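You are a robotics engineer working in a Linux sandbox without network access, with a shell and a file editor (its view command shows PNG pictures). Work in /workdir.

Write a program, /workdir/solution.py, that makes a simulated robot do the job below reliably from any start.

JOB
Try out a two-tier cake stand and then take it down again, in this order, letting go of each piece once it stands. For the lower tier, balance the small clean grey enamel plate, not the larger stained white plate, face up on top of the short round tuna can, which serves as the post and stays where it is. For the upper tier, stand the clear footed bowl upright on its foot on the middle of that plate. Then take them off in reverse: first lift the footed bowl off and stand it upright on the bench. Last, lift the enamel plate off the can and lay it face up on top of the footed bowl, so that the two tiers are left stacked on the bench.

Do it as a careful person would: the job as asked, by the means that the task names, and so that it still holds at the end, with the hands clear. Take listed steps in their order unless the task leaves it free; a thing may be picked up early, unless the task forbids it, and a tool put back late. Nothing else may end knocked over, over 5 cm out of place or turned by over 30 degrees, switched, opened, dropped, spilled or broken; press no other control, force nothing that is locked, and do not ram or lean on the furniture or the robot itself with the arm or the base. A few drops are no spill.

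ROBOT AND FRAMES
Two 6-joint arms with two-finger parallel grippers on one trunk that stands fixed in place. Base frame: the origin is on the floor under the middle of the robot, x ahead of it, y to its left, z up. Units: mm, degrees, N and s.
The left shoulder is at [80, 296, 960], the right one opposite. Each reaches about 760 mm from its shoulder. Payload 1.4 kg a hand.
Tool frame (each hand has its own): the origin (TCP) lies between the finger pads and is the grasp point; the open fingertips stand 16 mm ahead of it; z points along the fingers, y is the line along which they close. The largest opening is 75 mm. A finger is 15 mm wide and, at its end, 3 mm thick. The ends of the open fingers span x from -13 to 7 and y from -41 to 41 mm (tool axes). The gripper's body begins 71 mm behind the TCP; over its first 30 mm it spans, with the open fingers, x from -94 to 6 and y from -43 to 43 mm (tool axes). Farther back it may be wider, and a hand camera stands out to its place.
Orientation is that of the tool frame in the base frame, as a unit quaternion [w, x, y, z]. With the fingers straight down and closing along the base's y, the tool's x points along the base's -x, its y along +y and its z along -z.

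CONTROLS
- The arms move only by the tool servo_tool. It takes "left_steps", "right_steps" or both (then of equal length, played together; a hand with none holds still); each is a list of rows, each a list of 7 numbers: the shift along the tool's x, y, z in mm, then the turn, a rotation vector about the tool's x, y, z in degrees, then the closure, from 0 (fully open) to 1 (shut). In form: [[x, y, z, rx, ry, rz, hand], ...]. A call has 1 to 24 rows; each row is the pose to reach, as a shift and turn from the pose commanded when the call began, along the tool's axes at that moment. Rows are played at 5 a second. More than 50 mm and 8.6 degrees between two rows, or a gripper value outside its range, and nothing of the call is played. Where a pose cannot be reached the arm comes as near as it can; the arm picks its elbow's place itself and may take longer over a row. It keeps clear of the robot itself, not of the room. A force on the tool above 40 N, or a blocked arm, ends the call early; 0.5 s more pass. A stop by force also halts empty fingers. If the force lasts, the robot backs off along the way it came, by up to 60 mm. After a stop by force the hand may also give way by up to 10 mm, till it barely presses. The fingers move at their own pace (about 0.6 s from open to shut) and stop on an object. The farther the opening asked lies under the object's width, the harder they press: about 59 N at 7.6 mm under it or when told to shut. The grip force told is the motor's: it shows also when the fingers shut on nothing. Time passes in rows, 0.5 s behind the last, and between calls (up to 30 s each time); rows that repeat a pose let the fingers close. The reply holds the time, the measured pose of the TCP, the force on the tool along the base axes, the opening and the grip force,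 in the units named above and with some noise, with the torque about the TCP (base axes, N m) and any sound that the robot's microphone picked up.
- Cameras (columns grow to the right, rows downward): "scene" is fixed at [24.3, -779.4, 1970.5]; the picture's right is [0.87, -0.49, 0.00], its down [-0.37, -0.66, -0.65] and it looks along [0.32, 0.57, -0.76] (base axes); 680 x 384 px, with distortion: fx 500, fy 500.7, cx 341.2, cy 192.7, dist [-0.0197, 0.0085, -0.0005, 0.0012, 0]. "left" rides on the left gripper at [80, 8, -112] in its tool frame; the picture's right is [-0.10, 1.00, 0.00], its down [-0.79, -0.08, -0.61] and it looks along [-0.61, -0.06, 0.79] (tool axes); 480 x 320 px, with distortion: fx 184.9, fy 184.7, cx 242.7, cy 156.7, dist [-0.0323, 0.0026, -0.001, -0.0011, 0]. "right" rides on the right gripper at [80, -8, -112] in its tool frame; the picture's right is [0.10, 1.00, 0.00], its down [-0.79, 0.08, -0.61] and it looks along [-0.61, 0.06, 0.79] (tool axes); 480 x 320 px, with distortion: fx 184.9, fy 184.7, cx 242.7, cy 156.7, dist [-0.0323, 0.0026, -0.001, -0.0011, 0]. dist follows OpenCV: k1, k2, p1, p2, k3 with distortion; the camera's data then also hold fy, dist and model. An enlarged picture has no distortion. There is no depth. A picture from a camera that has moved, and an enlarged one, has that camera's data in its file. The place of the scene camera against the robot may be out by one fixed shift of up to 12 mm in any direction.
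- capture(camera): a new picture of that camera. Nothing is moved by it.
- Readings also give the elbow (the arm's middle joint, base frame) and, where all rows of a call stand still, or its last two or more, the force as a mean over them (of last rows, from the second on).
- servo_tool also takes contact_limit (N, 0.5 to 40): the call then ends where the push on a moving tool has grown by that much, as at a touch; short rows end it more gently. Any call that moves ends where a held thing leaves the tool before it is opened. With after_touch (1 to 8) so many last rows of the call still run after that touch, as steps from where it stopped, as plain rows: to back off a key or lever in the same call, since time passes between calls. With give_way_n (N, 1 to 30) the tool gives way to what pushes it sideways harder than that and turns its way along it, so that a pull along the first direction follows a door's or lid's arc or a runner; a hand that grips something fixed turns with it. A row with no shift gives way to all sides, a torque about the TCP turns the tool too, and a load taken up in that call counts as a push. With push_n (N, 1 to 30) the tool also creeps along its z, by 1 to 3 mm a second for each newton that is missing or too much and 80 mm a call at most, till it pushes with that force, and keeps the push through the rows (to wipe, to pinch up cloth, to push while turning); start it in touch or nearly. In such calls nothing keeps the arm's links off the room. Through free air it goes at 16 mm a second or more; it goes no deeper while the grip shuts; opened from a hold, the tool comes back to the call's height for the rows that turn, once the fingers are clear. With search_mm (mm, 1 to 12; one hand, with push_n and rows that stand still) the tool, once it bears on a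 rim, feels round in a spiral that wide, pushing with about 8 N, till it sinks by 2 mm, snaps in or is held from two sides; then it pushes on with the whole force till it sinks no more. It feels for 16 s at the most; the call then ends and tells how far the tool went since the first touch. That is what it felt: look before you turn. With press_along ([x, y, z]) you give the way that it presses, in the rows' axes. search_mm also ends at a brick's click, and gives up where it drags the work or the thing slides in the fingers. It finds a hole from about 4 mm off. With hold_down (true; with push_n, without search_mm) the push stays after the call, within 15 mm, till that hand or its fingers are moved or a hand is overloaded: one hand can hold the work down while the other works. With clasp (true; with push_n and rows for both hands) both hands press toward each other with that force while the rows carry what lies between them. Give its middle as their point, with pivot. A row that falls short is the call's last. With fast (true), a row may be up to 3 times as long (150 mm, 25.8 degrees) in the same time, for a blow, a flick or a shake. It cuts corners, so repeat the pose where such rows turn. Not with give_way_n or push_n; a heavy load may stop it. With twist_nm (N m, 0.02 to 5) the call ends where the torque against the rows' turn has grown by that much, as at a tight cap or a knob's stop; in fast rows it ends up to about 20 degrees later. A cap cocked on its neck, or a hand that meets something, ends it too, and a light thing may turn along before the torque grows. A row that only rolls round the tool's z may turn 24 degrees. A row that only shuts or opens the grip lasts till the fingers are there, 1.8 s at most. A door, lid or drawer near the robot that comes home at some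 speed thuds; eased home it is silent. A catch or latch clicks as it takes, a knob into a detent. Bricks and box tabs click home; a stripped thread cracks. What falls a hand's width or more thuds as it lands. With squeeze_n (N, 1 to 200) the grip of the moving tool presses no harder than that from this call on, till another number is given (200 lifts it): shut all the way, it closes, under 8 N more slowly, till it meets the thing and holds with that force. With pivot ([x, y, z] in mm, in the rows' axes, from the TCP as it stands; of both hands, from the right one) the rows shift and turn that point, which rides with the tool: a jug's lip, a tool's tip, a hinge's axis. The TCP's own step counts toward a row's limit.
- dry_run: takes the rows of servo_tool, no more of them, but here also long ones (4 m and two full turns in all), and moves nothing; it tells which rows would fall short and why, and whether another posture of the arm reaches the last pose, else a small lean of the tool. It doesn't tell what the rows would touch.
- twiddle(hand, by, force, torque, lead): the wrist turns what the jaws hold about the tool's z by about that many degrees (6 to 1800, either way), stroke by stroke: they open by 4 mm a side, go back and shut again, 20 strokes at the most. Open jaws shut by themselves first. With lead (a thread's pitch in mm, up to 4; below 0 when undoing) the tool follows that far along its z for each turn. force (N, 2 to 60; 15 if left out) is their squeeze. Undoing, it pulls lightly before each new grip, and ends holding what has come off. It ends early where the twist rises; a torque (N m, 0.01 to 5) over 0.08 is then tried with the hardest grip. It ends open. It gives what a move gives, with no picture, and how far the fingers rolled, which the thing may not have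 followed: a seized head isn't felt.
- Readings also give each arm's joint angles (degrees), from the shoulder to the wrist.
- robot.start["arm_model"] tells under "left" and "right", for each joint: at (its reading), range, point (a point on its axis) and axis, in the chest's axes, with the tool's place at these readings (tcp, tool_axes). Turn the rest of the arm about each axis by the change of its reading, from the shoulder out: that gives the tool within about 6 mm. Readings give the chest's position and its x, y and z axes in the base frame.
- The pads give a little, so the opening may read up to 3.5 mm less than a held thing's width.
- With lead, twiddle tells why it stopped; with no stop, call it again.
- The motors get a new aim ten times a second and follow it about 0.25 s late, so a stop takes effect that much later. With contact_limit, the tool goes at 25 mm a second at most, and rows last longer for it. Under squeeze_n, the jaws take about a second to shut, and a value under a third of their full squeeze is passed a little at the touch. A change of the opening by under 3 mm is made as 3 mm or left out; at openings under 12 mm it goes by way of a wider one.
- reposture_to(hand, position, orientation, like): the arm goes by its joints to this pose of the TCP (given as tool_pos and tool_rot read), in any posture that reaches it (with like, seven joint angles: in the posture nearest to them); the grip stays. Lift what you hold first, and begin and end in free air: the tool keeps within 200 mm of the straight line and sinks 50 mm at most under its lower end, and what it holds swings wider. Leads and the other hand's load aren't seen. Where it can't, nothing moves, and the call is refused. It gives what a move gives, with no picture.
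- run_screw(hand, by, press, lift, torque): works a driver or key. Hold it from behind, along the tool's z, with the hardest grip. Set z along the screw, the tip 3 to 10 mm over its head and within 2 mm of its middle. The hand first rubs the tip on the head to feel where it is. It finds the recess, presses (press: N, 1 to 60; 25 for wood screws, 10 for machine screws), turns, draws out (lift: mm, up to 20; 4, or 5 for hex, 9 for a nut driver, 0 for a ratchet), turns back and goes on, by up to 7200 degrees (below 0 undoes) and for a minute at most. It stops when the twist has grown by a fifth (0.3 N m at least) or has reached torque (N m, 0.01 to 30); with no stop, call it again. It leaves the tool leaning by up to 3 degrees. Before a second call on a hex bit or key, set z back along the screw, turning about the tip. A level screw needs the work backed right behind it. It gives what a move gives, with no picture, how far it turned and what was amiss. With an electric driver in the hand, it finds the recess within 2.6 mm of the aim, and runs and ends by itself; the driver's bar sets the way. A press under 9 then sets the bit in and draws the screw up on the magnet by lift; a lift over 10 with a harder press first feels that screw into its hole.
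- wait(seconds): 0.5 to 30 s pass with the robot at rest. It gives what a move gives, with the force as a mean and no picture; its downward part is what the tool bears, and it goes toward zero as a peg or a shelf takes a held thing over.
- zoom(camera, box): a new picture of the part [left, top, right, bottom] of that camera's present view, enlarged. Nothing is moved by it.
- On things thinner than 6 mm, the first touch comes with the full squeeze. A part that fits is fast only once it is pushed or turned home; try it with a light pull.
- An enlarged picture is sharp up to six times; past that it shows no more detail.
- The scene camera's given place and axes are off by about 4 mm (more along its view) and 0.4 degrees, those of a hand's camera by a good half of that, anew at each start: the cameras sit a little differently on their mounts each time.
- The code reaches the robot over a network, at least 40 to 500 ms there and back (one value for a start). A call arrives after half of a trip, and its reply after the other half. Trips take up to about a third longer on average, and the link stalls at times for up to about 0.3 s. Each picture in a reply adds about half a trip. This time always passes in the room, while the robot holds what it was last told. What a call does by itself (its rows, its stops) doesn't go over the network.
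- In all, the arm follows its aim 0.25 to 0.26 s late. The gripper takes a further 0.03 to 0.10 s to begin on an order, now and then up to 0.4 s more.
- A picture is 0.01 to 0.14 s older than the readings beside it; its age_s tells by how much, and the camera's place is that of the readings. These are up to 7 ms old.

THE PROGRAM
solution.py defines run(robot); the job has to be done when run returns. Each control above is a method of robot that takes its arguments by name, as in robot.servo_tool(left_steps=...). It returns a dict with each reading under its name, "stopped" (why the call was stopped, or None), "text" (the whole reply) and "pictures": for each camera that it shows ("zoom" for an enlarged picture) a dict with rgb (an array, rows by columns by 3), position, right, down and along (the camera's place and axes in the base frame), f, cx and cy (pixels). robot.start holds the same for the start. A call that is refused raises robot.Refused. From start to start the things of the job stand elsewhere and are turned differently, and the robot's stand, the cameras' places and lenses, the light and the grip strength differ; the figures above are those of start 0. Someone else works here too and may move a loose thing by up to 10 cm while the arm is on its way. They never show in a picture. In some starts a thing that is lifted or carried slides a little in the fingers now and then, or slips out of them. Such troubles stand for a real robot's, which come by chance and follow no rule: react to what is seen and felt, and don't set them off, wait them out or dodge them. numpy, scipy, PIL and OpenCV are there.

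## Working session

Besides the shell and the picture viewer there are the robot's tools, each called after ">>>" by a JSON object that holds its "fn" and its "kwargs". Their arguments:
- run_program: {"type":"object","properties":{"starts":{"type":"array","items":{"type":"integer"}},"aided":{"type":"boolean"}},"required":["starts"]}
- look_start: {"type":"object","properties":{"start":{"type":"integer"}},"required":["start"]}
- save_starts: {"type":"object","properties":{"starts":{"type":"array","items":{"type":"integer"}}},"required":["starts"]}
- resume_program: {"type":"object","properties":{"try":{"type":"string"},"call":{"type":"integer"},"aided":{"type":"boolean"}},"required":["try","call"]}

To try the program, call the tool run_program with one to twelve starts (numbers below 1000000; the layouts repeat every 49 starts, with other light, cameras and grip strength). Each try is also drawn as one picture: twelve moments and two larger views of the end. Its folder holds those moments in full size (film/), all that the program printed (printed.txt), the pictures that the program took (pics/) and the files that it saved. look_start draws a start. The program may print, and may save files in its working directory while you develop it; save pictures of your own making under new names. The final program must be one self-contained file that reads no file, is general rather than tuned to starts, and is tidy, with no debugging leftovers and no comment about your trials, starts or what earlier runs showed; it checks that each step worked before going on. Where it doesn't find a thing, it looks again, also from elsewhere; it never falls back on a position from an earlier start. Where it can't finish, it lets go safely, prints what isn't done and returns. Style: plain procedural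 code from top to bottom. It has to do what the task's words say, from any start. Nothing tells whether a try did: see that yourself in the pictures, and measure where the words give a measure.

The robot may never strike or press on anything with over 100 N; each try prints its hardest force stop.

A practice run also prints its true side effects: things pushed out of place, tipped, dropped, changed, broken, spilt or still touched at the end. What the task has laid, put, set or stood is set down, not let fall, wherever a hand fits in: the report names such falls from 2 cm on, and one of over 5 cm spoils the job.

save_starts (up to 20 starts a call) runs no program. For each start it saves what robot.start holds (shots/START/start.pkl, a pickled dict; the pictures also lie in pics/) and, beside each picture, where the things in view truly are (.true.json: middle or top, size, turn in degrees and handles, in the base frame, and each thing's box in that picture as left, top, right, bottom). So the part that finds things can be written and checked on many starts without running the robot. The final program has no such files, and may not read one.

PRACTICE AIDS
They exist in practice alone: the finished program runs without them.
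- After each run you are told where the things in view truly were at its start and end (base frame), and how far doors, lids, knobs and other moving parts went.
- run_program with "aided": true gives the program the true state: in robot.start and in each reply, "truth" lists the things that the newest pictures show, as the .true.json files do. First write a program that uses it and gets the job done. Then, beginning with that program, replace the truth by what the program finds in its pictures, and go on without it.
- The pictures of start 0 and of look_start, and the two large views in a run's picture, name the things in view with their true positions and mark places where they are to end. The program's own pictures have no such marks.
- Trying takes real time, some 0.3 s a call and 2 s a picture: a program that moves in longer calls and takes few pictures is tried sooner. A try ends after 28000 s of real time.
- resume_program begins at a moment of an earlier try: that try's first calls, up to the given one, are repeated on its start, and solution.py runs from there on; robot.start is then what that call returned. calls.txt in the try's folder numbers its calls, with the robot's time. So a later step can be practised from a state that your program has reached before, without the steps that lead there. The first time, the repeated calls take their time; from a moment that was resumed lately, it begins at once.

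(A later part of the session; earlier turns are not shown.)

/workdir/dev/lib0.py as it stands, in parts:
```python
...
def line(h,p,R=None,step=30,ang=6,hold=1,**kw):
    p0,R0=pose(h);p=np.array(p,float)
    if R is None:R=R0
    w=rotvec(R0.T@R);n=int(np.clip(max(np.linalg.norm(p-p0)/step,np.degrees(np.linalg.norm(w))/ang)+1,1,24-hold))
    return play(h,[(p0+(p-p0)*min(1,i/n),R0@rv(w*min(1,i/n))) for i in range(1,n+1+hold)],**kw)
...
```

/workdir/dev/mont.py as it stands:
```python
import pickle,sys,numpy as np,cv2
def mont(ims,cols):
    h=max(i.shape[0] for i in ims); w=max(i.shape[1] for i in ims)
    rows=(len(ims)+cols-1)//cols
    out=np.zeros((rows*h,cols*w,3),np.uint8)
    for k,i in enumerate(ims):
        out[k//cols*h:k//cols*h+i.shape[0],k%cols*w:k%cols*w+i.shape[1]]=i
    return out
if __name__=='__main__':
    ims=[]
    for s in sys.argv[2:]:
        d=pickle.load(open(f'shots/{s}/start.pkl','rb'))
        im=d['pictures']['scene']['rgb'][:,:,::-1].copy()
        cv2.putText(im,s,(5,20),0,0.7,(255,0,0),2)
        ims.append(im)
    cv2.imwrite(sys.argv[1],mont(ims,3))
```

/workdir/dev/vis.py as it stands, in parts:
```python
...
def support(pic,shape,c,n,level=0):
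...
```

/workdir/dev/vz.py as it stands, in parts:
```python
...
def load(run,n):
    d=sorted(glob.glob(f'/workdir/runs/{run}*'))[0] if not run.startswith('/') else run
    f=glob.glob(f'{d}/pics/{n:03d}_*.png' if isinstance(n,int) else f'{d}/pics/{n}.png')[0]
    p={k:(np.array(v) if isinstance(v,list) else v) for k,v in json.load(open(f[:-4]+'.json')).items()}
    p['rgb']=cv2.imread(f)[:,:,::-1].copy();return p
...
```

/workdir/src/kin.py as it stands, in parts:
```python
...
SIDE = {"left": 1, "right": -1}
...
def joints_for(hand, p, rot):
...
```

```bash
cd /workdir; cat > dev/fr.py <<'E'
import sys,pickle;sys.path[:0]=['src','dev']
from kin import *
np.set_printoptions(precision=2,suppress=True,linewidth=200)
def pose(r,h):
    w=r[h+'_tool_rot'];return np.array(r[h+'_tool_pos']),Rotation.from_quat([*w[1:],w[0]]).as_matrix()
import matplotlib
E
python - <<'E'
import sys,pickle;sys.path[:0]=['src','dev']
from kin import *
np.set_printoptions(precision=2,suppress=True,linewidth=200)
def pose(r,h):
    w=r[h+'_tool_rot'];return np.array(r[h+'_tool_pos']),Rotation.from_quat([*w[1:],w[0]]).as_matrix()
for s in(1,9,26):
    L=pickle.load(open(f'runs/024_start{s}/log.pkl','rb'))
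    print(s)
    for i,e in enumerate(L):
        if e['tag']=='move' and (s==1 or i<14 or i%6==0 or i>46):
            qc=joints_for('left',*e['cmd']['left']);qm=joints_for('left',*pose(e['r'],'left'))
            print(i,'e',np.degrees(qc-qm),'dp',e['cmd']['left'][0]-pose(e['r'],'left')[0],e['r']['left_force'],'STOP' if e['r']['stopped'] else '')
E
```

```text
1
1 e [-0.37 -0.41 -0.19  0.11  0.48 -0.24] dp [-1.43  0.41  2.53] [1.0, -0.1, -0.7] 
12 e [ 0.29  0.3   0.27 -0.21 -0.43  0.16] dp [ 0.5  0.7 -3.4] [-2.3, -1.7, 3.4] 
13 e [ 0.27  0.3   0.24 -0.19 -0.41  0.15] dp [ 0.5  0.6 -3.3] [-1.0, -1.0, 1.6] 
14 e [ 0.28  0.32 -0.09  0.12 -0.16  0.51] dp [ 1.26  1.14 -1.61] [-1.0, 0.3, 0.9] 
15 e [ 0.22  0.43 -0.18  0.37  0.22  0.53] dp [ 1.39  1.79 -2.5 ] [-2.3, 0.2, 0.4] 
16 e [ 0.15  0.25 -0.34  0.18  0.3   0.47] dp [1.67 1.35 0.71] [-3.0, 0.8, -1.8] 
17 e [-0.01  0.29 -0.5   0.38  0.54  0.36] dp [1.62 0.92 0.93] [-3.4, 1.0, -1.3] 
18 e [ 0.02  0.28 -0.35  0.06  0.61  0.25] dp [1.73 1.31 0.96] [-4.3, 0.2, -0.7] 
19 e [ 0.14  0.36 -0.35  0.3   0.19  0.37] dp [ 1.5  1.  -0.5] [-3.5, 2.0, -2.8] 
20 e [ 0.23  0.5  -0.76  0.85  0.41  0.15] dp [ 2.24  2.11 -0.35] [-2.8, 0.5, -1.0] 
21 e [ 0.13  0.52 -0.68  0.42  0.32  0.14] dp [2.43 1.02 0.41] [-2.7, -0.3, -0.8] 
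22 e [-0.11  0.29 -0.37 -0.17  0.12 -0.23] dp [ 1.44 -1.09  1.45] [0.2, -0.6, 0.8] 
23 e [-0.05 -0.   -0.11 -0.56 -0.07 -0.46] dp [ 0.9 -1.   2.7] [-0.5, 1.2, 0.6] 
24 e [ 0.1  -0.18 -0.06 -0.1  -0.48 -0.33] dp [-0.07 -0.69  1.76] [2.4, 0.3, 1.0] 
25 e [-0.17 -0.42  0.43 -0.98 -0.3  -0.18] dp [-0.88 -1.88  3.03] [0.8, 0.7, 0.5] 
26 e [-0.18 -0.33  0.36 -0.57 -0.11 -0.23] dp [-1.13 -1.25  1.41] [0.3, 1.2, 1.1] 
27 e [-0.05 -0.44  0.33 -0.55 -0.37 -0.54] dp [-1.21 -1.01  2.  ] [4.6, -1.8, 0.6] 
28 e [ 0.05 -0.5   0.17 -0.08 -0.6  -0.33] dp [-1.44 -0.86  1.99] [3.2, 0.5, 0.3] 
29 e [-0.27 -0.53  0.45 -0.58  0.14 -0.42] dp [-1.8 -0.9  2. ] [3.0, -0.5, 0.7] 
30 e [-0.17 -0.55  0.59 -0.79 -0.32 -0.69] dp [-2.1  -1.42  1.61] [2.9, -0.5, 0.8] 
31 e [-0.01 -0.48  0.26 -0.18 -0.59 -0.41] dp [-1.74 -1.13  1.54] [2.5, -1.2, 0.8] 
32 e [-0.25 -0.39  0.41 -0.7  -0.07 -0.36] dp [-1.52 -1.53  1.87] [2.1, -0.5, 0.4] 
33 e [-0.22 -0.45  0.36 -0.45 -0.29 -0.25] dp [-1.94 -1.81  1.71] [0.3, -0.5, -1.2] 
34 e [-0.11 -0.3   0.17 -0.36 -0.55 -0.28] dp [-1.3  -2.07  1.85] [1.2, -0.5, -1.5] 
35 e [-0.2  -0.43  0.26 -0.16 -0.3  -0.45] dp [-2.09 -1.62  1.11] [2.1, -0.6, -0.1] 
36 e [-0.13 -0.45  0.52 -0.65 -0.01 -0.41] dp [-1.63 -0.25  1.17] [2.9, -1.9, 0.5] 
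37 e [-0.27 -0.29  0.61 -0.86 -0.06 -0.33] dp [-1.8  -1.46  0.23] [3.0, -0.8, 2.2] 
38 e [-0.17 -0.08  0.3  -0.23  0.29  0.1 ] dp [-0.73 -0.05 -0.83] [0.6, -0.8, 0.2] 
39 e [ 0.08  0.17  0.11 -0.14  0.16  0.1 ] dp [ 0.61  0.88 -1.39] [-1.9, 1.5, -1.2] 
40 e [ 0.14  0.43 -0.18  0.38  0.42  0.24] dp [ 1.5   1.83 -2.85] [-2.3, -1.3, -0.9] 
41 e [ 0.28  0.36 -0.26 -0.17  0.2   0.34] dp [2.46 1.69 0.61] [-5.4, 0.6, -0.8] 
42 e [ 0.07  0.45 -0.47  0.26  0.3   0.13] dp [ 1.98  0.57 -0.13] [-2.6, 1.9, -2.1] 
43 e [ 0.22  0.25 -0.54  0.61  0.2   0.26] dp [1.76 1.57 0.54] [-4.8, 2.5, -3.1] 
44 e [ 0.27  0.41 -0.72  0.69  0.14  0.24] dp [2.4  1.48 0.51] [-3.3, 0.8, -1.8] 
45 e [ 0.31  0.44 -0.97  1.07  0.19  0.37] dp [2.7 1.8 0.9] [-3.8, 1.5, -1.3] 
46 e [ 0.1   0.35 -0.87  1.04  0.45  0.2 ] dp [1.96 1.34 0.79] [-4.1, 0.9, -2.1] 
47 e [ 0.08  0.38 -0.73  0.85  0.11  0.25] dp [1.59 0.29 0.2 ] [-0.6, 0.0, 0.4] 
48 e [-0.05 -0.25  0.01  0.16  0.05 -0.27] dp [-1.33  0.41  0.63] [-1.7, 1.8, -6.0] 
49 e [ 0.01 -0.25  0.01  0.16  0.04 -0.33] dp [-1.23  0.61  0.63] [-0.8, 1.5, -2.4] 
9
1 e [-28.95 -19.6   -7.56 -10.39  14.91 -19.09] dp [  2.27 -89.89 116.83] [5.5, -0.1, 3.8] 
12 e [-20.12  -6.71   6.54 -48.17   6.12  34.35] dp [ 109.4 -130.7  143.1] [0.4, 0.4, -0.1] STOP
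13 e [-20.08  -6.73   6.58 -48.18   6.11  34.39] dp [ 109.3 -130.5  143. ] [-1.4, -0.2, -0.1] 
18 e [-19.37  -6.24   6.1  -47.69   8.33  33.17] dp [ 118.33 -120.79  137.96] [-2.6, -2.3, 1.8] 
24 e [-19.54  -6.5    6.46 -48.23   8.39  32.55] dp [ 118.33 -121.69  137.66] [0.6, -0.4, 3.7] 
30 e [-20.43  -7.6    7.57 -49.17   5.82  34.53] dp [ 106.8  -132.92  143.81] [2.8, 0.4, 0.4] 
36 e [-20.84  -7.77   8.23 -50.     3.72  35.42] dp [  94.67 -140.15  147.77] [2.2, 2.3, 0.0] 
42 e [-20.05  -6.77   7.13 -48.12   5.88  35.43] dp [ 101.08 -130.13  143.17] [-2.7, -0.8, -0.9] 
47 e [-19.76  -6.68   6.51 -48.12   7.42  34.3 ] dp [ 113.39 -125.11  141.2 ] [-0.5, -1.9, 1.9] 
48 e [-34.95 -33.62   0.16 -10.33  26.44 -23.65] dp [-41.93 -87.49 142.73] [-3.4, -1.2, -1.7] 
49 e [-34.95 -33.62   0.16 -10.33  26.44 -23.65] dp [-41.93 -87.49 142.73] [-2.3, -0.8, -3.1] 
26
1 e [-0.71 -0.43 -0.17  0.14  0.86 -0.58] dp [-1.73 -0.09  2.63] [0.0, 0.9, -3.1] 
12 e [ 0.14  0.29  0.61 -0.7  -0.32  0.2 ] dp [ 0.   0.1 -4.1] [1.4, -1.8, 3.6] 
13 e [ 0.19  0.26  0.71 -0.89 -0.47  0.26] dp [ 0.  0. -4.] [-1.2, 0.4, 2.4] 
18 e [ 0.24  0.24 -0.56  0.53 -0.08  0.28] dp [1.63 0.91 0.96] [-1.8, 0.3, -1.5] 
24 e [-0.02 -0.29  0.13 -0.19 -0.51 -0.17] dp [-0.87 -1.39  1.46] [3.5, 0.3, 1.8] 
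30 e [-0.23 -0.76  0.46 -0.46 -0.41 -0.5 ] dp [-2.7  -1.92  2.91] [2.5, -1.2, 0.6] 
36 e [ 0.   -0.55  0.56 -0.52 -0.52 -0.25] dp [-2.13 -0.65  1.07] [2.7, -0.9, 2.3] 
42 e [ 0.02  0.5  -0.66  0.27  0.46  0.3 ] dp [2.58 0.37 1.17] [-6.0, 1.8, -2.4] 
47 e [ 0.07  0.22 -0.6   0.48  0.46  0.31] dp [1.79 1.19 1.8 ] [-5.8, 1.1, -2.3] 
48 e [-0.2  -0.1  -0.41  0.49  0.19 -0.25] dp [-1.63  0.41  1.73] [0.3, 2.3, -2.9] 
49 e [-0.17 -0.11 -0.4   0.48  0.18 -0.22] dp [-1.63  0.51  1.73] [-0.3, 1.0, -2.6] 
```

```bash
cd /workdir; python - <<'E'
import sys,pickle;sys.path[:0]=['src','dev']
from kin import *
np.set_printoptions(precision=1,suppress=True,linewidth=200)
def pose(r,h):
    w=r[h+'_tool_rot'];return np.array(r[h+'_tool_pos']),Rotation.from_quat([*w[1:],w[0]]).as_matrix()
L=pickle.load(open(f'runs/024_start9/log.pkl','rb'))
for e in L[:2]:
    print({k:v for k,v in e['r'].items() if k not in('truth',)}, e['cmd']['left'][0])
seen=set()
for s in range(60):
    st=pickle.load(open(f'shots/{s}/start.pkl','rb'))
    print(s,[np.array(st[h+'_tool_pos']).round().tolist() for h in SIDE],[np.degrees(joints_for(h,*pose(st,h))).round().astype(int).tolist() for h in SIDE]) if s%49 in(0,2,9,17,20,26,30,32,35,44) or s>48 else 0
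E
head -5 runs/024_start9/calls.txt
```

```text
1 1.2 s servo_tool
2 1.4 s capture
3 1.6 s zoom
4 1.8 s zoom
5 2.0 s zoomTraceback (most recent call last):
  File "<stdin>", line 8, in <module>
KeyError: 'left'
```

```bash
cd /workdir; python - <<'E'
import sys,pickle;sys.path[:0]=['src','dev']
from kin import *
np.set_printoptions(precision=1,suppress=True,linewidth=200)
def pose(r,h):
    w=r[h+'_tool_rot'];return np.array(r[h+'_tool_pos']),Rotation.from_quat([*w[1:],w[0]]).as_matrix()
L=pickle.load(open(f'runs/024_start9/log.pkl','rb'))
for e in L[:2]:
    print({k:v for k,v in e['r'].items() if k not in('truth',) and ('pos' in k or 'stop' in k or 'joint' in k or 'force' in k)})
print(L[1]['cmd'])
for s in range(60):
    st=pickle.load(open(f'shots/{s}/start.pkl','rb'))
    print(s,[np.array(st[h+'_tool_pos']).round().astype(int).tolist() for h in SIDE],[np.degrees(joints_for(h,*pose(st,h))).round().astype(int).tolist() for h in SIDE]) if s%49 in(0,2,9,17,20,26,30,32,35,44) else 0
E
```

```text
{'stopped': None, 'left_tool_pos': [305.2, 300.4, 1033.1], 'left_force': [-0.7, 0.1, -0.1], 'left_grip_force': 0.1, 'left_joint angles': [0.1, 4.8, 0.0, 87.5, 87.8, 90.3, -0.2], 'right_tool_pos': [234.9, -460.6, 1034.5], 'right_force': [-0.7, 0.7, 0.2], 'right_grip_force': 0.0, 'right_joint angles': [-36.2, 1.5, 0.0, 90.8, 88.3, 90.2, -35.8], 'chest position': [0.2, -0.0, 959.9]}
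{'stopped': None, 'left_tool_pos': [279.8, 300.3, 1033.8], 'left_force': [5.5, -0.1, 3.8], 'left_grip_force': 0.0, 'left_joint angles': [0.2, -0.7, 0.0, 93.0, 87.8, 90.3, -0.2], 'right_tool_pos': [218.7, -462.2, 1032.9], 'right_force': [2.2, -1.4, 1.8], 'right_grip_force': 0.1, 'right_joint angles': [-38.6, -1.1, 0.0, 93.7, 88.0, 90.2, -38.1], "left joints allow a turn about the tool's z of": [60.0, -60.0], "right joints allow a turn about the tool's z of": [130.0, -40.0], 'chest position': [0.2, -0.0, 959.9]}
{'left': (array([ 282.1,  210.4, 1150.6]), array([[-0.8,  0.1,  0.6],
       [ 0.1,  1. , -0.1],
       [-0.6, -0. , -0.8]])), 'right': (array([ 282.1, -210.4, 1150.6]), array([[-0.8, -0.1,  0.6],
       [-0.1,  1. ,  0.1],
       [-0.6,  0. , -0.8]]))}
0 [[299, 244, 885], [292, -377, 884]] [[-11, 8, 29, 53, 0, -11], [-15, 7, 29, 53, 0, -15]]
2 [[303, 300, 887], [306, -300, 884]] [[0, 8, 28, 55, 0, 0], [0, 8, 28, 54, 0, 0]]
9 [[305, 300, 1033], [235, -461, 1034]] [[0, 5, -3, 88, 0, 0], [-36, 2, 1, 88, 0, -36]]
17 [[303, 301, 1032], [236, -459, 1034]] [[0, 5, -2, 88, 0, 0], [-36, 1, 1, 88, 0, -36]]
20 [[306, 300, 1033], [237, -463, 1034]] [[0, 5, -3, 88, 0, 0], [-36, 1, 1, 88, -1, -36]]
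26 [[306, 300, 885], [307, -301, 885]] [[0, 8, 28, 54, 0, 0], [0, 8, 28, 53, 0, 0]]
30 [[306, 301, 1033], [236, -459, 1034]] [[0, 5, -3, 88, 0, 0], [-36, 2, 1, 88, 0, -36]]
32 [[303, 300, 1033], [237, -462, 1035]] [[0, 5, -3, 88, 0, 0], [-36, 1, 1, 88, 0, -36]]
35 [[279, 577, 886], [306, -300, 884]] [[46, 27, 3, 60, 0, 46], [0, 8, 28, 54, 0, 0]]
44 [[305, 300, 1033], [238, -462, 1034]] [[0, 5, -3, 88, 0, 0], [-36, 1, 1, 88, 0, -36]]
49 [[306, 299, 885], [292, -376, 885]] [[0, 8, 28, 53, 0, 0], [-16, 7, 29, 54, 0, -16]]
51 [[304, 300, 887], [306, -300, 884]] [[0, 8, 28, 55, 0, 0], [0, 8, 28, 54, 0, 0]]
58 [[305, 302, 1033], [236, -460, 1034]] [[0, 5, -3, 88, 0, 0], [-36, 1, 1, 88, 0, -36]]
```

```bash
cd /workdir
python - <<'E'
import pickle,cv2,numpy as np,sys
sys.path.insert(0,'dev')
from mont import mont
ims=[]
for s in(1,26):
    L=pickle.load(open(f'runs/024_start{s}/log.pkl','rb'))
    for e in L:
        if e['tag'].startswith('cap') or (e['tag']=='zoom right'and s==1):
            p=list(e['pics'].values())[0];ims.append(p['rgb'][::-1,::-1,::-1].copy())
cv2.imwrite('view/z.png',mont(ims,3))
E
```

```text
(no output)
```

View /workdir/view/z.png

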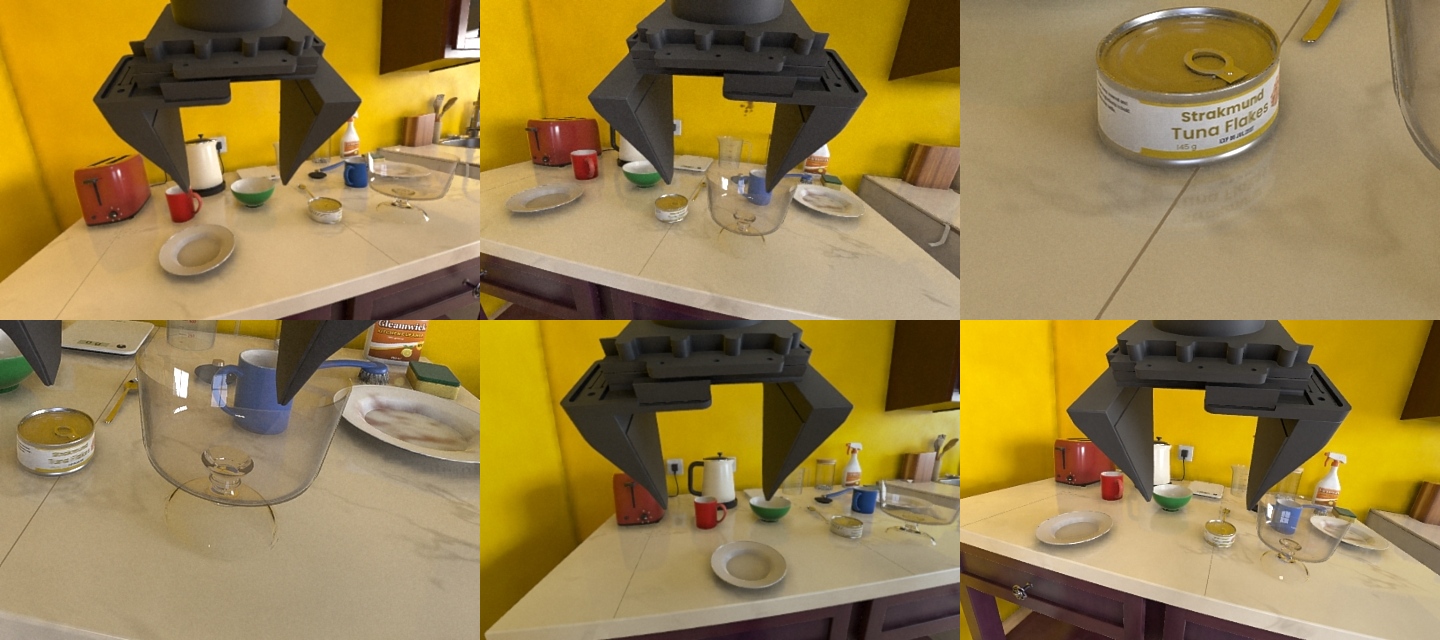

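```bash
cd /workdir; cat > src/a_head.py <<'E'
"""Build a two-tier cake stand from a can, a plate and a footed bowl, then restack it the other way up.

Every thing is a body of revolution. Its pose (middle of its base, axis) is found by fitting its
outline to the edges in a hand camera's picture. A hand grasps by its own camera, and sets down
while the other hand's camera watches both the held thing and its support. Units: mm, degrees.
"""
from types import SimpleNamespace

import cv2
import numpy as np
from scipy.spatial.transform import Rotation

UP = np.array([0.0, 0.0, 1.0])
BENCH, BENCH_FRONT, BENCH_BACK = 900.0, 320.0, 720.0
SIDE = {"left": 1, "right": -1}
OTHER = {"left": "right", "right": "left"}

WRIST = np.array([-44.0, 0.0, -166.3])
TOOL_AT_REST = np.array([[0.0, 0.0, 1.0], [0.0, 1.0, 0.0], [-1.0, 0.0, 0.0]])
UPPER_ARM, FOREARM, FOREARM_BEND, WRIST_LINK = 264.0, 252.2, np.radians(13.76), 74.0
JOINT_LOW = np.radians([-140, -86, -80, -87, -80, -116])
JOINT_HIGH = np.radians([140, 116, 83, 87, 80, 116])
# Balls that cover the hand: x, y, z in the tool frame, and radius.
HAND_BALLS = np.array([[-3, 0, 0, 18], [-15, 0, -28, 27], [-35, 0, -58, 40], [-44, 0, -98, 55],
                       [-44, 0, -135, 48], [-44, 0, -166, 48], [35, 0, -118, 16], [80, 0, -116, 24]], float)
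BALL_RADII = np.r_[HAND_BALLS[:, 3], 45, 38, 38, 38, 45]

# rings: radius, height, roundness (below 0: the inner edge), arc seen (degrees from the viewer), points.
# flank: the straight part of the wall as (radius, height) at both ends.
SHAPES = {
    "plate": SimpleNamespace(radius=83, height=26, flank=None, sure=0.45,
                             rings=[(81.8, 24.5, 1.3, 180, 72), (81.8, 24.5, -1.3, 60, 16), (49.5, 2, 2, 50, 12)]),
    "can": SimpleNamespace(radius=42.5, height=38, flank=[(42, 3), (42, 35)], sure=0.45,
                           rings=[(41.5, 37, 1, 180, 48), (41.5, 1, 1, 75, 20)]),
    "bowl": SimpleNamespace(radius=89, height=157, flank=[(77, 78), (88.3, 155)], sure=0.3,
                            rings=[(87.5, 157, 0, 180, 64), (63, 76, 14, 70, 32), (55.5, 1, 0, 180, 24)]),
}
# Height of a thing's base over the base of its support.
SEAT = {("plate", "can"): 38.0, ("bowl", "plate"): 10.0, ("plate", "bowl"): 122.0}
EDGE_DIRECTIONS = 12

state = SimpleNamespace()


class Trouble(Exception):
    """A step did not work out and has to be begun again."""


E
cat > src/b_kin.py <<'E'
# ---------------------------------------------------------------- geometry and kinematics

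def unit(v):
    v = np.asarray(v, float)
    return v / np.linalg.norm(v, axis=-1, keepdims=True)


def heading(bearing):
    return np.array([np.cos(np.radians(bearing)), np.sin(np.radians(bearing)), 0.0])


def bearing_of(v):
    return np.degrees(np.arctan2(v[1], v[0]))


def angle_between(a, b):
    return np.degrees(np.arccos(np.clip(np.dot(a, b), -1, 1)))


def flat_distance(a, b):
    return np.hypot(*(a - b)[:2])


def turn(vector):
    return Rotation.from_rotvec(vector).as_matrix()


def turn_between(start, end):
    return Rotation.from_matrix(end @ np.swapaxes(start, -1, -2)).as_rotvec()


def tilt_onto(a, b):
    """The smallest rotation that takes direction a to direction b."""
    axis = np.cross(a, b)
    return turn(axis * np.radians(angle_between(a, b)) / max(np.linalg.norm(axis), 1e-9))


def tool_axes(z, y):
    z = unit(z)
    y = unit(y - z * np.dot(y, z))
    return np.column_stack([np.cross(y, z), y, z])


def sloped(bearing, slope):
    """The direction along a bearing that points down by slope degrees."""
    return heading(bearing) * np.cos(np.radians(slope)) - UP * np.sin(np.radians(slope))


def arm_root(hand):
    return np.array([60.0, 300.0 * SIDE[hand], 960.0])


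def joints_for(hand, p, rot):
    """Joint angles (radians, elbow up) for tool poses; out of reach shows as an elbow past its limit."""
    wrist = p + rot @ WRIST - arm_root(hand)
    swing = np.arctan2(wrist[..., 1], wrist[..., 0])
    m = turn(-swing[..., None] * UP) @ rot @ TOOL_AT_REST.T
    pitch, roll = np.arctan2(-m[..., 2, 0], m[..., 0, 0]), np.arctan2(-m[..., 1, 2], m[..., 1, 1])
    yaw = np.arcsin(np.clip(m[..., 1, 0], -1, 1))
    out = np.hypot(wrist[..., 0], wrist[..., 1]) - 20 - WRIST_LINK * np.cos(pitch)
    high = wrist[..., 2] + WRIST_LINK * np.sin(pitch)
    span = (out ** 2 + high ** 2 - UPPER_ARM ** 2 - FOREARM ** 2) / (2 * UPPER_ARM * FOREARM)
    bend = np.arccos(np.clip(span, -1, 1)) - np.maximum(span - 1, 0)
    shoulder = np.arctan2(out, high) - np.arctan2(FOREARM * np.sin(bend), UPPER_ARM + FOREARM * np.cos(bend))
    elbow = bend + FOREARM_BEND - np.pi / 2
    return np.stack([swing, shoulder, elbow, pitch - shoulder - elbow, yaw, roll], -1)


def arm_at(hand, joints):
    """Tool position, tool axes and the middles of the balls that cover hand and forearm."""
    swing, shoulder, elbow, bend, yaw, roll = np.moveaxis(joints, -1, 0)
    out = np.stack([np.cos(swing), np.sin(swing), 0 * swing], -1)
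    pitch = shoulder + elbow + bend
    points = [arm_root(hand) + 20 * out]
    for length, lean in ((UPPER_ARM, shoulder), (FOREARM, shoulder + elbow + np.pi / 2 - FOREARM_BEND),
                         (WRIST_LINK, pitch + np.pi / 2)):
        points.append(points[-1] + length * (np.sin(lean)[..., None] * out + np.cos(lean)[..., None] * UP))
    wrist = Rotation.from_euler("YZX", np.stack([pitch, yaw, roll], -1)).as_matrix()
    rot = turn(swing[..., None] * UP) @ wrist @ TOOL_AT_REST
    p = points[3] - rot @ WRIST
    in_hand = p[..., None, :] + HAND_BALLS[:, :3] @ np.swapaxes(rot, -1, -2)
    in_arm = points[2][..., None, :] + np.linspace(0, 1, 5)[:, None] * (points[1] - points[2])[..., None, :]
    return p, rot, np.concatenate([in_hand, in_arm], -2)


def joint_room(joints):
    return np.degrees(np.minimum(joints - JOINT_LOW, JOINT_HIGH - joints).min(-1))


def clearance(balls, ignore=(), other_arm=(), floor=BENCH):
    """Least distance of the balls from the bench, the clutter at its back, the things and other balls."""
    x, z = balls[..., 0], balls[..., 2]
    gaps = [np.maximum(BENCH_FRONT - x, z - floor), np.maximum(BENCH_BACK - x, z - BENCH - 120)]
    for name, base in state.place.items():
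        if name not in ignore:
            aside = np.linalg.norm((balls - base)[..., :2], axis=-1) - SHAPES[name].radius
            above = z - base[2] - SHAPES[name].height
            gaps.append(np.where((aside > 0) & (above > 0), np.hypot(aside, above), np.maximum(aside, above)))
    for others in other_arm:
        gaps.append((np.linalg.norm(balls[..., None, :] - others, axis=-1) - BALL_RADII).min(-1) - 15)
    return (np.min(gaps, 0) - BALL_RADII).min(-1)


def ease(hand, poses, **obstacles):
    """For each pose: 1 if it is well inside the joints' range and clear of all else, below 0 if impossible."""
    joints = joints_for(hand, np.array([p for p, _ in poses]), np.array([rot for _, rot in poses]))
    room = np.minimum(joint_room(joints) / 14, (clearance(arm_at(hand, joints)[2], **obstacles) - 5) / 45)
    return np.minimum(room, 1)


E
cat > src/c_move.py <<'E'
# ---------------------------------------------------------------- moving

def take_readings(reply):
    state.reading.update({key: value for key, value in reply.items() if key.startswith(tuple(SIDE))})
    return reply


def measured(hand):
    w, x, y, z = state.reading[hand + "_tool_rot"]
    return np.array(state.reading[hand + "_tool_pos"], float), Rotation.from_quat([x, y, z, w]).as_matrix()


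def opening(hand):
    return state.reading[hand + "_width"]


def balls_of(hand, pose=None):
    return arm_at(hand, joints_for(hand, *(pose or measured(hand))))[2]


def send(hand, poses):
    """Command the poses, one a row, and keep track of the commanded pose."""
    poses = poses + poses[-1:]
    for first in range(0, len(poses), 24):
        p0, rot0 = state.command[hand]
        part = poses[first:first + 24]
        rows = [[*map(float, rot0.T @ (p - p0)), *map(float, np.degrees(rot0.T @ turn_between(rot0, rot))),
                 state.closure[hand]] for p, rot in part]
        reply = take_readings(state.robot.servo_tool(**{hand + "_steps": rows}))
        state.command[hand] = part[-1]
        if reply["stopped"] or np.linalg.norm(part[-1][0] - measured(hand)[0]) > 45:
            state.command[hand] = measured(hand)
            raise Trouble(f"the {hand} hand was stopped: {reply['stopped'] or 'it fell short'}")


def set_opening(hand, width):
    state.closure[hand] = float(1 - width / 75)
    send(hand, [state.command[hand]] * 2)


def eased(length, step):
    """Shares of a way, one a row, that begin and end slowly."""
    rows = int(1.5 * length / step) + 1
    share = np.arange(1, rows + 1) / rows
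    return share * share * (3 - 2 * share)


def straight_path(start, end, step):
    (p0, rot0), (p1, rot1) = start, end
    swing = turn_between(rot0, rot1)
    length = max(np.linalg.norm(p1 - p0), 250 * np.linalg.norm(swing))
    return [(p0 + share * (p1 - p0), turn(share * swing) @ rot0) for share in eased(length, step)]


def glide(hand, p, rot, step=25):
    """Move the commanded pose in a straight line."""
    path = straight_path(state.command[hand], (p, rot), step)
    if joint_room(joints_for(hand, p, rot)) < -1:
        raise Trouble(f"the {hand} hand cannot reach that far")
    send(hand, path)


def shift(hand, by, step=25):
    p, rot = state.command[hand]
    glide(hand, p + by, rot, step)


def reach(hand, p, rot, step=20, tries=3):
    """Move in a straight line until the measured pose is there, making up for sag and friction."""
    for _ in range(tries):
        (p_now, rot_now), (p_told, rot_told) = measured(hand), state.command[hand]
        glide(hand, p + np.clip(p_told - p_now, -14, 14), rot_told @ rot_now.T @ rot, step)
        if np.linalg.norm(measured(hand)[0] - p) < 1.5:
            break


def travel(hand, p, rot):
    """Take an empty hand to a pose by the first route that is clear, or else by the clearest."""
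    def joints(pose, lift=0):
        return np.clip(joints_for(hand, pose[0] + lift * UP, pose[1]), JOINT_LOW, JOINT_HIGH)

    start, end, rest = state.command[hand], (p, rot), rest_pose(hand)
    vias = [[]]
    for lift in (70, 150):
        vias += [[joints(start, lift)], [joints(end, lift)], [joints(start, lift), joints(end, lift)]]
    vias += [[joints(rest)], [joints(start, 90), joints(rest), joints(end, 90)]]
    routes = []
    for via in vias:
        corners = [joints_for(hand, *start), *via, joints(end)]
        route = []
        for a, b in zip(corners, corners[1:]):
            points, rots, _ = arm_at(hand, np.linspace(a, b, 21))
            fastest = max(np.linalg.norm(np.diff(points, axis=0), axis=1).max(),
                          320 * np.linalg.norm(turn_between(rots[:-1], rots[1:]), axis=1).max())
            route += [a + share * (b - a) for share in eased(20 * fastest, 44)]
        points, rots, balls = arm_at(hand, np.array(route))
        gaps = clearance(balls, other_arm=[balls_of(OTHER[hand])])
        routes.append((gaps.min(), list(zip(points, rots))))
        if gaps.min() >= min(45, gaps[0], gaps[-1]) - 4:
            break
    gap, route = max(routes, key=lambda r: r[0])
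    if gap < min(0, gaps[0] - 10):
        raise Trouble(f"there is no clear way for the {hand} hand")
    send(hand, route)


def lower_till_it_rests(hand, most):
    """Lower the hand in small steps until it stays behind its command, then take the pressure off."""
    heights = [measured(hand)[0][2]]
    for _ in range(int(most / 4) + 3):
        shift(hand, -4 * UP)
        heights.append(measured(hand)[0][2])
        lag = heights[-1] - state.command[hand][0][2]
        if len(heights) > 3 and heights[-4] - heights[-1] < 4.5 and lag > 6:
            shift(hand, (lag - 2) * UP)
            return
    raise Trouble(f"the {hand} hand met no support")


def camera_mount(hand):
    """The camera's place and its right, down and along axes, in the tool frame."""
    s = SIDE[hand]
    return np.array([80.0, 8 * s, -112]), unit([[-0.10 * s, 1, 0], [-0.79, -0.08 * s, -0.61], [-0.61, -0.06 * s, 0.79]])


def camera_pose(hand, place, bearing, slope):
    """The tool pose that puts the camera at a place, with the fingers pointing along bearing and slope."""
    rot = tool_axes(sloped(bearing, slope), heading(bearing + 90))
    return np.array(place, float) - rot @ camera_mount(hand)[0], rot


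def rest_pose(hand):
    return camera_pose(hand, [110, 380 * SIDE[hand], 1190], 25 * SIDE[hand], 45)


def park(hand):
    if np.linalg.norm(state.command[hand][0] - rest_pose(hand)[0]) > 10:
        travel(hand, *rest_pose(hand))


def leave_start(hand):
    """Draw a hand back and up that starts out low in front of the bench."""
    low = BENCH + 95 - measured(hand)[0][2]
    if low > 0:
        shift(hand, np.array([-65, 0, 0.25 * low]), 40)
        shift(hand, 0.75 * low * UP, 40)


E
cat > src/d_see.py <<'E'
# ---------------------------------------------------------------- seeing

def project(picture, points):
    local = (points - picture["position"]) @ np.array([picture["right"], picture["down"], picture["along"]]).T
    depth = np.maximum(local[..., 2], 1.0)
    x, y = local[..., 0] / depth, local[..., 1] / depth
    if "dist" in picture:
        k1, k2, p1, p2, _ = picture["dist"]
        r2 = np.minimum(x * x + y * y, 4)
        scale = 1 + r2 * (k1 + r2 * k2)
        x, y = x * scale + 2 * p1 * x * y + p2 * (r2 + 2 * x * x), y * scale + p1 * (r2 + 2 * y * y) + 2 * p2 * x * y
    return picture["cx"] + picture["f"] * x, picture["cy"] + picture.get("fy", picture["f"]) * y


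def own_hand_mask(picture, hand):
    """The pixels that the camera's own hand covers."""
    p, rot = measured(hand)
    half = opening(hand) / 2
    finger = [(8, -1, 17), (8, 4, 17), (-14, -1, 17), (-14, 4, 17), (8, -1, -68), (8, 21, -55), (8, 21, -68),
              (-90, -1, -60), (-90, 21, -60)]
    parts = [[(x, y, z) for x in (7, -94) for y in (43, -43) for z in (-68, -100)]]
    parts += [[(x, side * (half + y), z) for x, y, z in finger] for side in (1, -1)]
    mask = np.zeros(picture["rgb"].shape[:2], np.uint8)
    for part in parts:
        corners = np.column_stack(project(picture, p + np.array(part) @ rot.T))
        cv2.fillConvexPoly(mask, cv2.convexHull(corners.astype(np.int32)), 1)
    return cv2.dilate(mask, np.ones((7, 7), np.uint8)) > 0


def edge_maps(rgb, hidden):
    """Edge strength (0 to 1) for each edge direction, against the local contrast, at three sharpnesses."""
    image = np.log(rgb.astype(np.float32) + 25)
    y, x = np.mgrid[-7:8, -7:8].astype(np.float32)
    strength = []
    for a in np.arange(EDGE_DIRECTIONS) * np.pi / EDGE_DIRECTIONS:
        along, across = x * np.cos(a) + y * np.sin(a), y * np.cos(a) - x * np.sin(a)
        kernel = across * np.exp(-across ** 2 / 1.62 - along ** 2 / 18)
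        strength.append(np.sqrt((cv2.filter2D(image, -1, kernel / np.abs(kernel).sum()) ** 2).mean(2)))
    strength = np.array(strength)
    usual = cv2.GaussianBlur(strength.mean(0), (0, 0), 3) + 2 * np.percentile(strength, 25) + 0.0005
    edges = np.maximum(strength - 0.7 * np.roll(strength, EDGE_DIRECTIONS // 2, 0), 0) / usual
    edges = np.tanh((edges / 2) ** 2).astype(np.float32)
    edges[:, hidden] = edges[:, :2] = edges[:, -2:] = edges[:, :, :2] = edges[:, :, -2:] = 0.15
    maps = [np.array([cv2.GaussianBlur(e, (0, 0), 0.6) for e in edges])]
    edges = np.maximum(edges, 0.8 * np.maximum(np.roll(edges, 1, 0), np.roll(edges, -1, 0)))
    for radius in (1, 3):
        disc = cv2.getStructuringElement(cv2.MORPH_ELLIPSE, (2 * radius + 1, 2 * radius + 1))
        maps.append(np.array([cv2.GaussianBlur(cv2.dilate(e, disc), (0, 0), 0.4 + 0.5 * radius) for e in edges]))
    return maps


def take_picture(hand, around=None):
    """A picture from a hand's camera, enlarged around some points if they are given."""
    if around is None:
        picture = take_readings(state.robot.capture(camera=hand))["pictures"][hand]
    else:
        p, rot = measured(hand)
        place, axes = camera_mount(hand)
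        view = dict(state.lens[hand], position=p + rot @ place, **dict(zip(("right", "down", "along"), axes @ rot.T)))
        u, v = project(view, around)
        u, v = np.clip(u, 0, 480), np.clip(v, 0, 320)
        half = int(np.clip(max(np.ptp(u) / 3, np.ptp(v) / 2), 28, 160)) // 2
        u = int(np.clip((u.min() + u.max()) / 2, 3 * half, 480 - 3 * half))
        v = int(np.clip((v.min() + v.max()) / 2, 2 * half, 320 - 2 * half))
        reply = state.robot.zoom(camera=hand, box=[u - 3 * half, v - 2 * half, u + 3 * half, v + 2 * half])
        picture = take_readings(reply)["pictures"]["zoom"]
    picture = {key: np.array(value) if isinstance(value, list) else value for key, value in picture.items()}
    picture["edges"] = edge_maps(picture["rgb"], own_hand_mask(picture, hand))
    return picture


def hull_points(thing, base, axis=UP, margin=0):
    """Points on a cylinder around a thing."""
    shape = SHAPES[thing]
    ring = [(shape.radius + margin) * heading(bearing) for bearing in range(0, 360, 30)]
    points = [point + z * UP for z in (-margin, shape.height + margin) for point in ring]
    return base + np.array(points) @ tilt_onto(UP, axis).T


def outline(thing, bases, axes, eye):
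    """Points and tangents of a thing's edges as seen from the eye, for many poses at once."""
    shape = SHAPES[thing]
    high = ((eye - bases) * axes).sum(1, keepdims=True)
    toward = eye - bases - high * axes
    far = np.linalg.norm(toward, axis=1, keepdims=True)
    parts = []
    for radius, z, roundness, arc, count in shape.rings:
        t = np.radians(arc) * (np.arange(count) + 0.5 - count / 2) * 2 / count + 0 * far
        out, up = far * np.cos(t) - radius, high - z
        graze = np.arctan2(up, out) - np.arccos(np.clip(abs(roundness) / np.hypot(out, up), 0, 1)) * np.sign(roundness)
        r = radius + abs(roundness) * np.cos(graze)
        parts.append((r * np.cos(t), r * np.sin(t), z + abs(roundness) * np.sin(graze), -np.sin(t), np.cos(t), 0 * t))
    if shape.flank:
        (r0, z0), (r1, z1) = shape.flank
        z, flare = np.arange(z0 + 2, z1, 4), (r1 - r0) / (z1 - z0)
        r = r0 + flare * (z - z0)
        graze = np.arccos(np.clip((r + flare * (high - z)) / far, -1, 1))
        for t in (graze, -graze):
            parts.append((r * np.cos(t), r * np.sin(t), z + 0 * t, flare * np.cos(t), flare * np.sin(t), 1 + 0 * t))
    values = np.stack([np.concatenate(column, 1) for column in zip(*parts)], -1)
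    frame = np.stack([toward / far, np.cross(axes, toward / far), axes], 1)
    return bases[:, None] + values[..., :3] @ frame, values[..., 3:] @ frame


def edge_support(picture, thing, bases, axes, blur):
    """For each pose and outline point, how much of an edge the picture has there."""
    points, tangents = outline(thing, bases, axes, picture["position"])
    (u, v), (u_next, v_next) = project(picture, points), project(picture, points + 0.5 * tangents)
    direction = np.round(np.arctan2(v_next - v, u_next - u) * EDGE_DIRECTIONS / np.pi).astype(int) % EDGE_DIRECTIONS
    edges = picture["edges"][blur]
    rows, columns = edges.shape[1:]
    u, v = np.clip(u, 0, columns - 1.001), np.clip(v, 0, rows - 1.001)
    index = (direction * rows + v.astype(int)) * columns + u.astype(int)
    u, v, edges = u % 1, v % 1, edges.ravel()
    return ((edges[index] * (1 - u) + edges[index + 1] * u) * (1 - v)
            + (edges[index + columns] * (1 - u) + edges[index + columns + 1] * u) * v)


def fit(picture, thing, base, axis, spread, tilt):
    """The pose near a guess (spread in mm, tilt in degrees) whose outline lies best on the edges."""
    random = np.random.default_rng(0)
    middle = 0.6 * SHAPES[thing].height
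    across = tilt_onto(UP, axis)[:, :2].T * np.radians(tilt)

    def poses(x):
        axes = unit(axis + x[:, 3:] @ across)
        return base + spread * x[:, :3] + middle * (axis - axes), axes

    def score(x, blur):
        return edge_support(picture, thing, *poses(x), blur).mean(1) - 0.003 * (x ** 2).sum(1)

    trials = random.normal(size=(4000, 5))
    seeds, results = [], []
    for x in trials[np.argsort(-score(trials, 2))[:200]]:
        if len(seeds) < 4 and all(np.linalg.norm(x - seed) > 0.8 for seed in seeds):
            seeds.append(x)
    for mean in seeds:
        cover = np.eye(5) * 0.25 ** 2
        for blur in [2] * 4 + [1] * 6 + [0] * 8:
            trials = np.vstack([mean, random.multivariate_normal(mean, cover, 150)])
            best = trials[np.argsort(-score(trials, blur))[:20]]
            cover = 0.3 * cover + 0.7 * (best - mean).T @ (best - mean) / len(best)
            mean = best.mean(0)
        results.append(mean)
    results = np.array(results)
    bases, axes = poses(results[[np.argmax(score(results, 0))]])
    return SimpleNamespace(base=bases[0], axis=axes[0], score=edge_support(picture, thing, bases, axes, 0).mean())


def look(hand, thing, base, axis=UP, spread=12, tilt=4):
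    """Enlarge the place where a thing should be and fit it there; None if it is not seen."""
    picture = take_picture(hand, hull_points(thing, base, axis, 8 + 1.2 * spread))
    seen = fit(picture, thing, base, axis, spread, tilt)
    return seen if seen.score > SHAPES[thing].sure else None


def likely_places(picture, thing, low, high):
    """The best places for an upright thing in a box, best first."""
    grid = np.mgrid[low[0]:high[0]:8, low[1]:high[1]:8, low[2]:high[2] + 1:16].reshape(3, -1).T.astype(float)
    parts = np.array_split(grid, len(grid) // 2000 + 1)
    scores = np.concatenate([edge_support(picture, thing, part, UP + 0 * part, 2).mean(1) for part in parts])
    found = []
    for place in grid[np.argsort(-scores)[:1500]]:
        ray = unit(place - picture["position"])
        if len(found) < 5 and all(angle_between(ray, unit(other - picture["position"])) > 4 for other in found):
            found.append(place)
    return found


def search(hand, thing, low, high):
    """Find a thing whose base lies in a box, from where the hand is; its size must suit that height."""
    picture = take_picture(hand)
    slack = 32 * UP
    guesses = [fit(picture, thing, place, UP, 12, 4) for place in likely_places(picture, thing, low - slack, high + slack)]
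    for guess in sorted(guesses, key=lambda g: -g.score)[:3]:
        seen = look(hand, thing, guess.base, guess.axis, 10, 3)
        if seen:
            seen.height = picture["position"][2] + np.dot(seen.base - picture["position"], seen.axis)
            if low[2] - 28 < seen.height < high[2] + 28:
                return seen
    return None


def true_place(hand, seen, height):
    """Where a seen thing stands, with the camera's error in pitch taken out by its known height."""
    p, rot = measured(hand)
    eye = p + rot @ camera_mount(hand)[0]
    ray = seen.base - eye
    far = np.sqrt(max(np.dot(ray, ray) - (height - eye[2]) ** 2, 0))
    return np.r_[(eye + far * heading(bearing_of(ray)))[:2], height]


E
python - <<'E'
import pickle
st=pickle.load(open('/workdir/shots/0/start.pkl','rb'))
print({k:(type(v).__name__,v if k!='rgb' else 0) for k,v in st['pictures']['left'].items()})
L=pickle.load(open('/workdir/runs/024_start1/log.pkl','rb'))
for e in L[2:5]:
    for c,p in e['pics'].items(): print(c,{k:(type(v).__name__,v if k!='rgb' else v.shape) for k,v in p.items()})
E
```

```text
{'position': ('ndarray', array([219.3, 252.3, 996.6])), 'right': ('ndarray', array([ 0.0991,  0.995 , -0.0072])), 'down': ('ndarray', array([ 0.7845, -0.0737,  0.6158])), 'along': ('ndarray', array([ 0.6122, -0.0666, -0.7879])), 'f': ('float', 184.9), 'cx': ('float', 242.7), 'cy': ('float', 156.7), 'fy': ('float', 184.7), 'dist': ('ndarray', array([-0.0323,  0.0026, -0.001 , -0.0011,  0.    ])), 'model': ('str', 'radial'), 'age_s': ('float', 0.04), 'rgb': ('ndarray', 0)}
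left {'position': ('ndarray', array([ 152.1,  229.5, 1184.5])), 'right': ('ndarray', array([0.163 , 0.9847, 0.0612])), 'down': ('ndarray', array([ 0.2118, -0.0954,  0.9726])), 'along': ('ndarray', array([ 0.9637, -0.1455, -0.2242])), 'f': ('float', 184.9), 'cx': ('float', 242.7), 'cy': ('float', 156.7), 'fy': ('float', 184.7), 'dist': ('ndarray', array([-0.0323,  0.0026, -0.001 , -0.0011,  0.    ])), 'model': ('str', 'radial'), 'age_s': ('float', 0.022), 'rgb': ('ndarray', (320, 480, 3))}
zoom {'position': ('ndarray', array([ 152.1,  229.5, 1184.5])), 'right': ('ndarray', array([0.1628, 0.9848, 0.0611])), 'down': ('ndarray', array([ 0.2119, -0.0953,  0.9726])), 'along': ('ndarray', array([ 0.9637, -0.1454, -0.2242])), 'f': ('float', 345.8), 'cx': ('float', 484.5), 'cy': ('float', 312.7), 'age_s': ('float', 0.025), 'rgb': ('ndarray', (320, 480, 3))}
zoom {'position': ('ndarray', array([ 152.1,  229.5, 1184.5])), 'right': ('ndarray', array([0.1628, 0.9848, 0.0611])), 'down': ('ndarray', array([ 0.2118, -0.0953,  0.9727])), 'along': ('ndarray', array([ 0.9637, -0.1454, -0.2242])), 'f': ('float', 343.3), 'cx': ('float', 4.9), 'cy': ('float', 312.5), 'age_s': ('float', 0.051), 'rgb': ('ndarray', (320, 480, 3))}
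```

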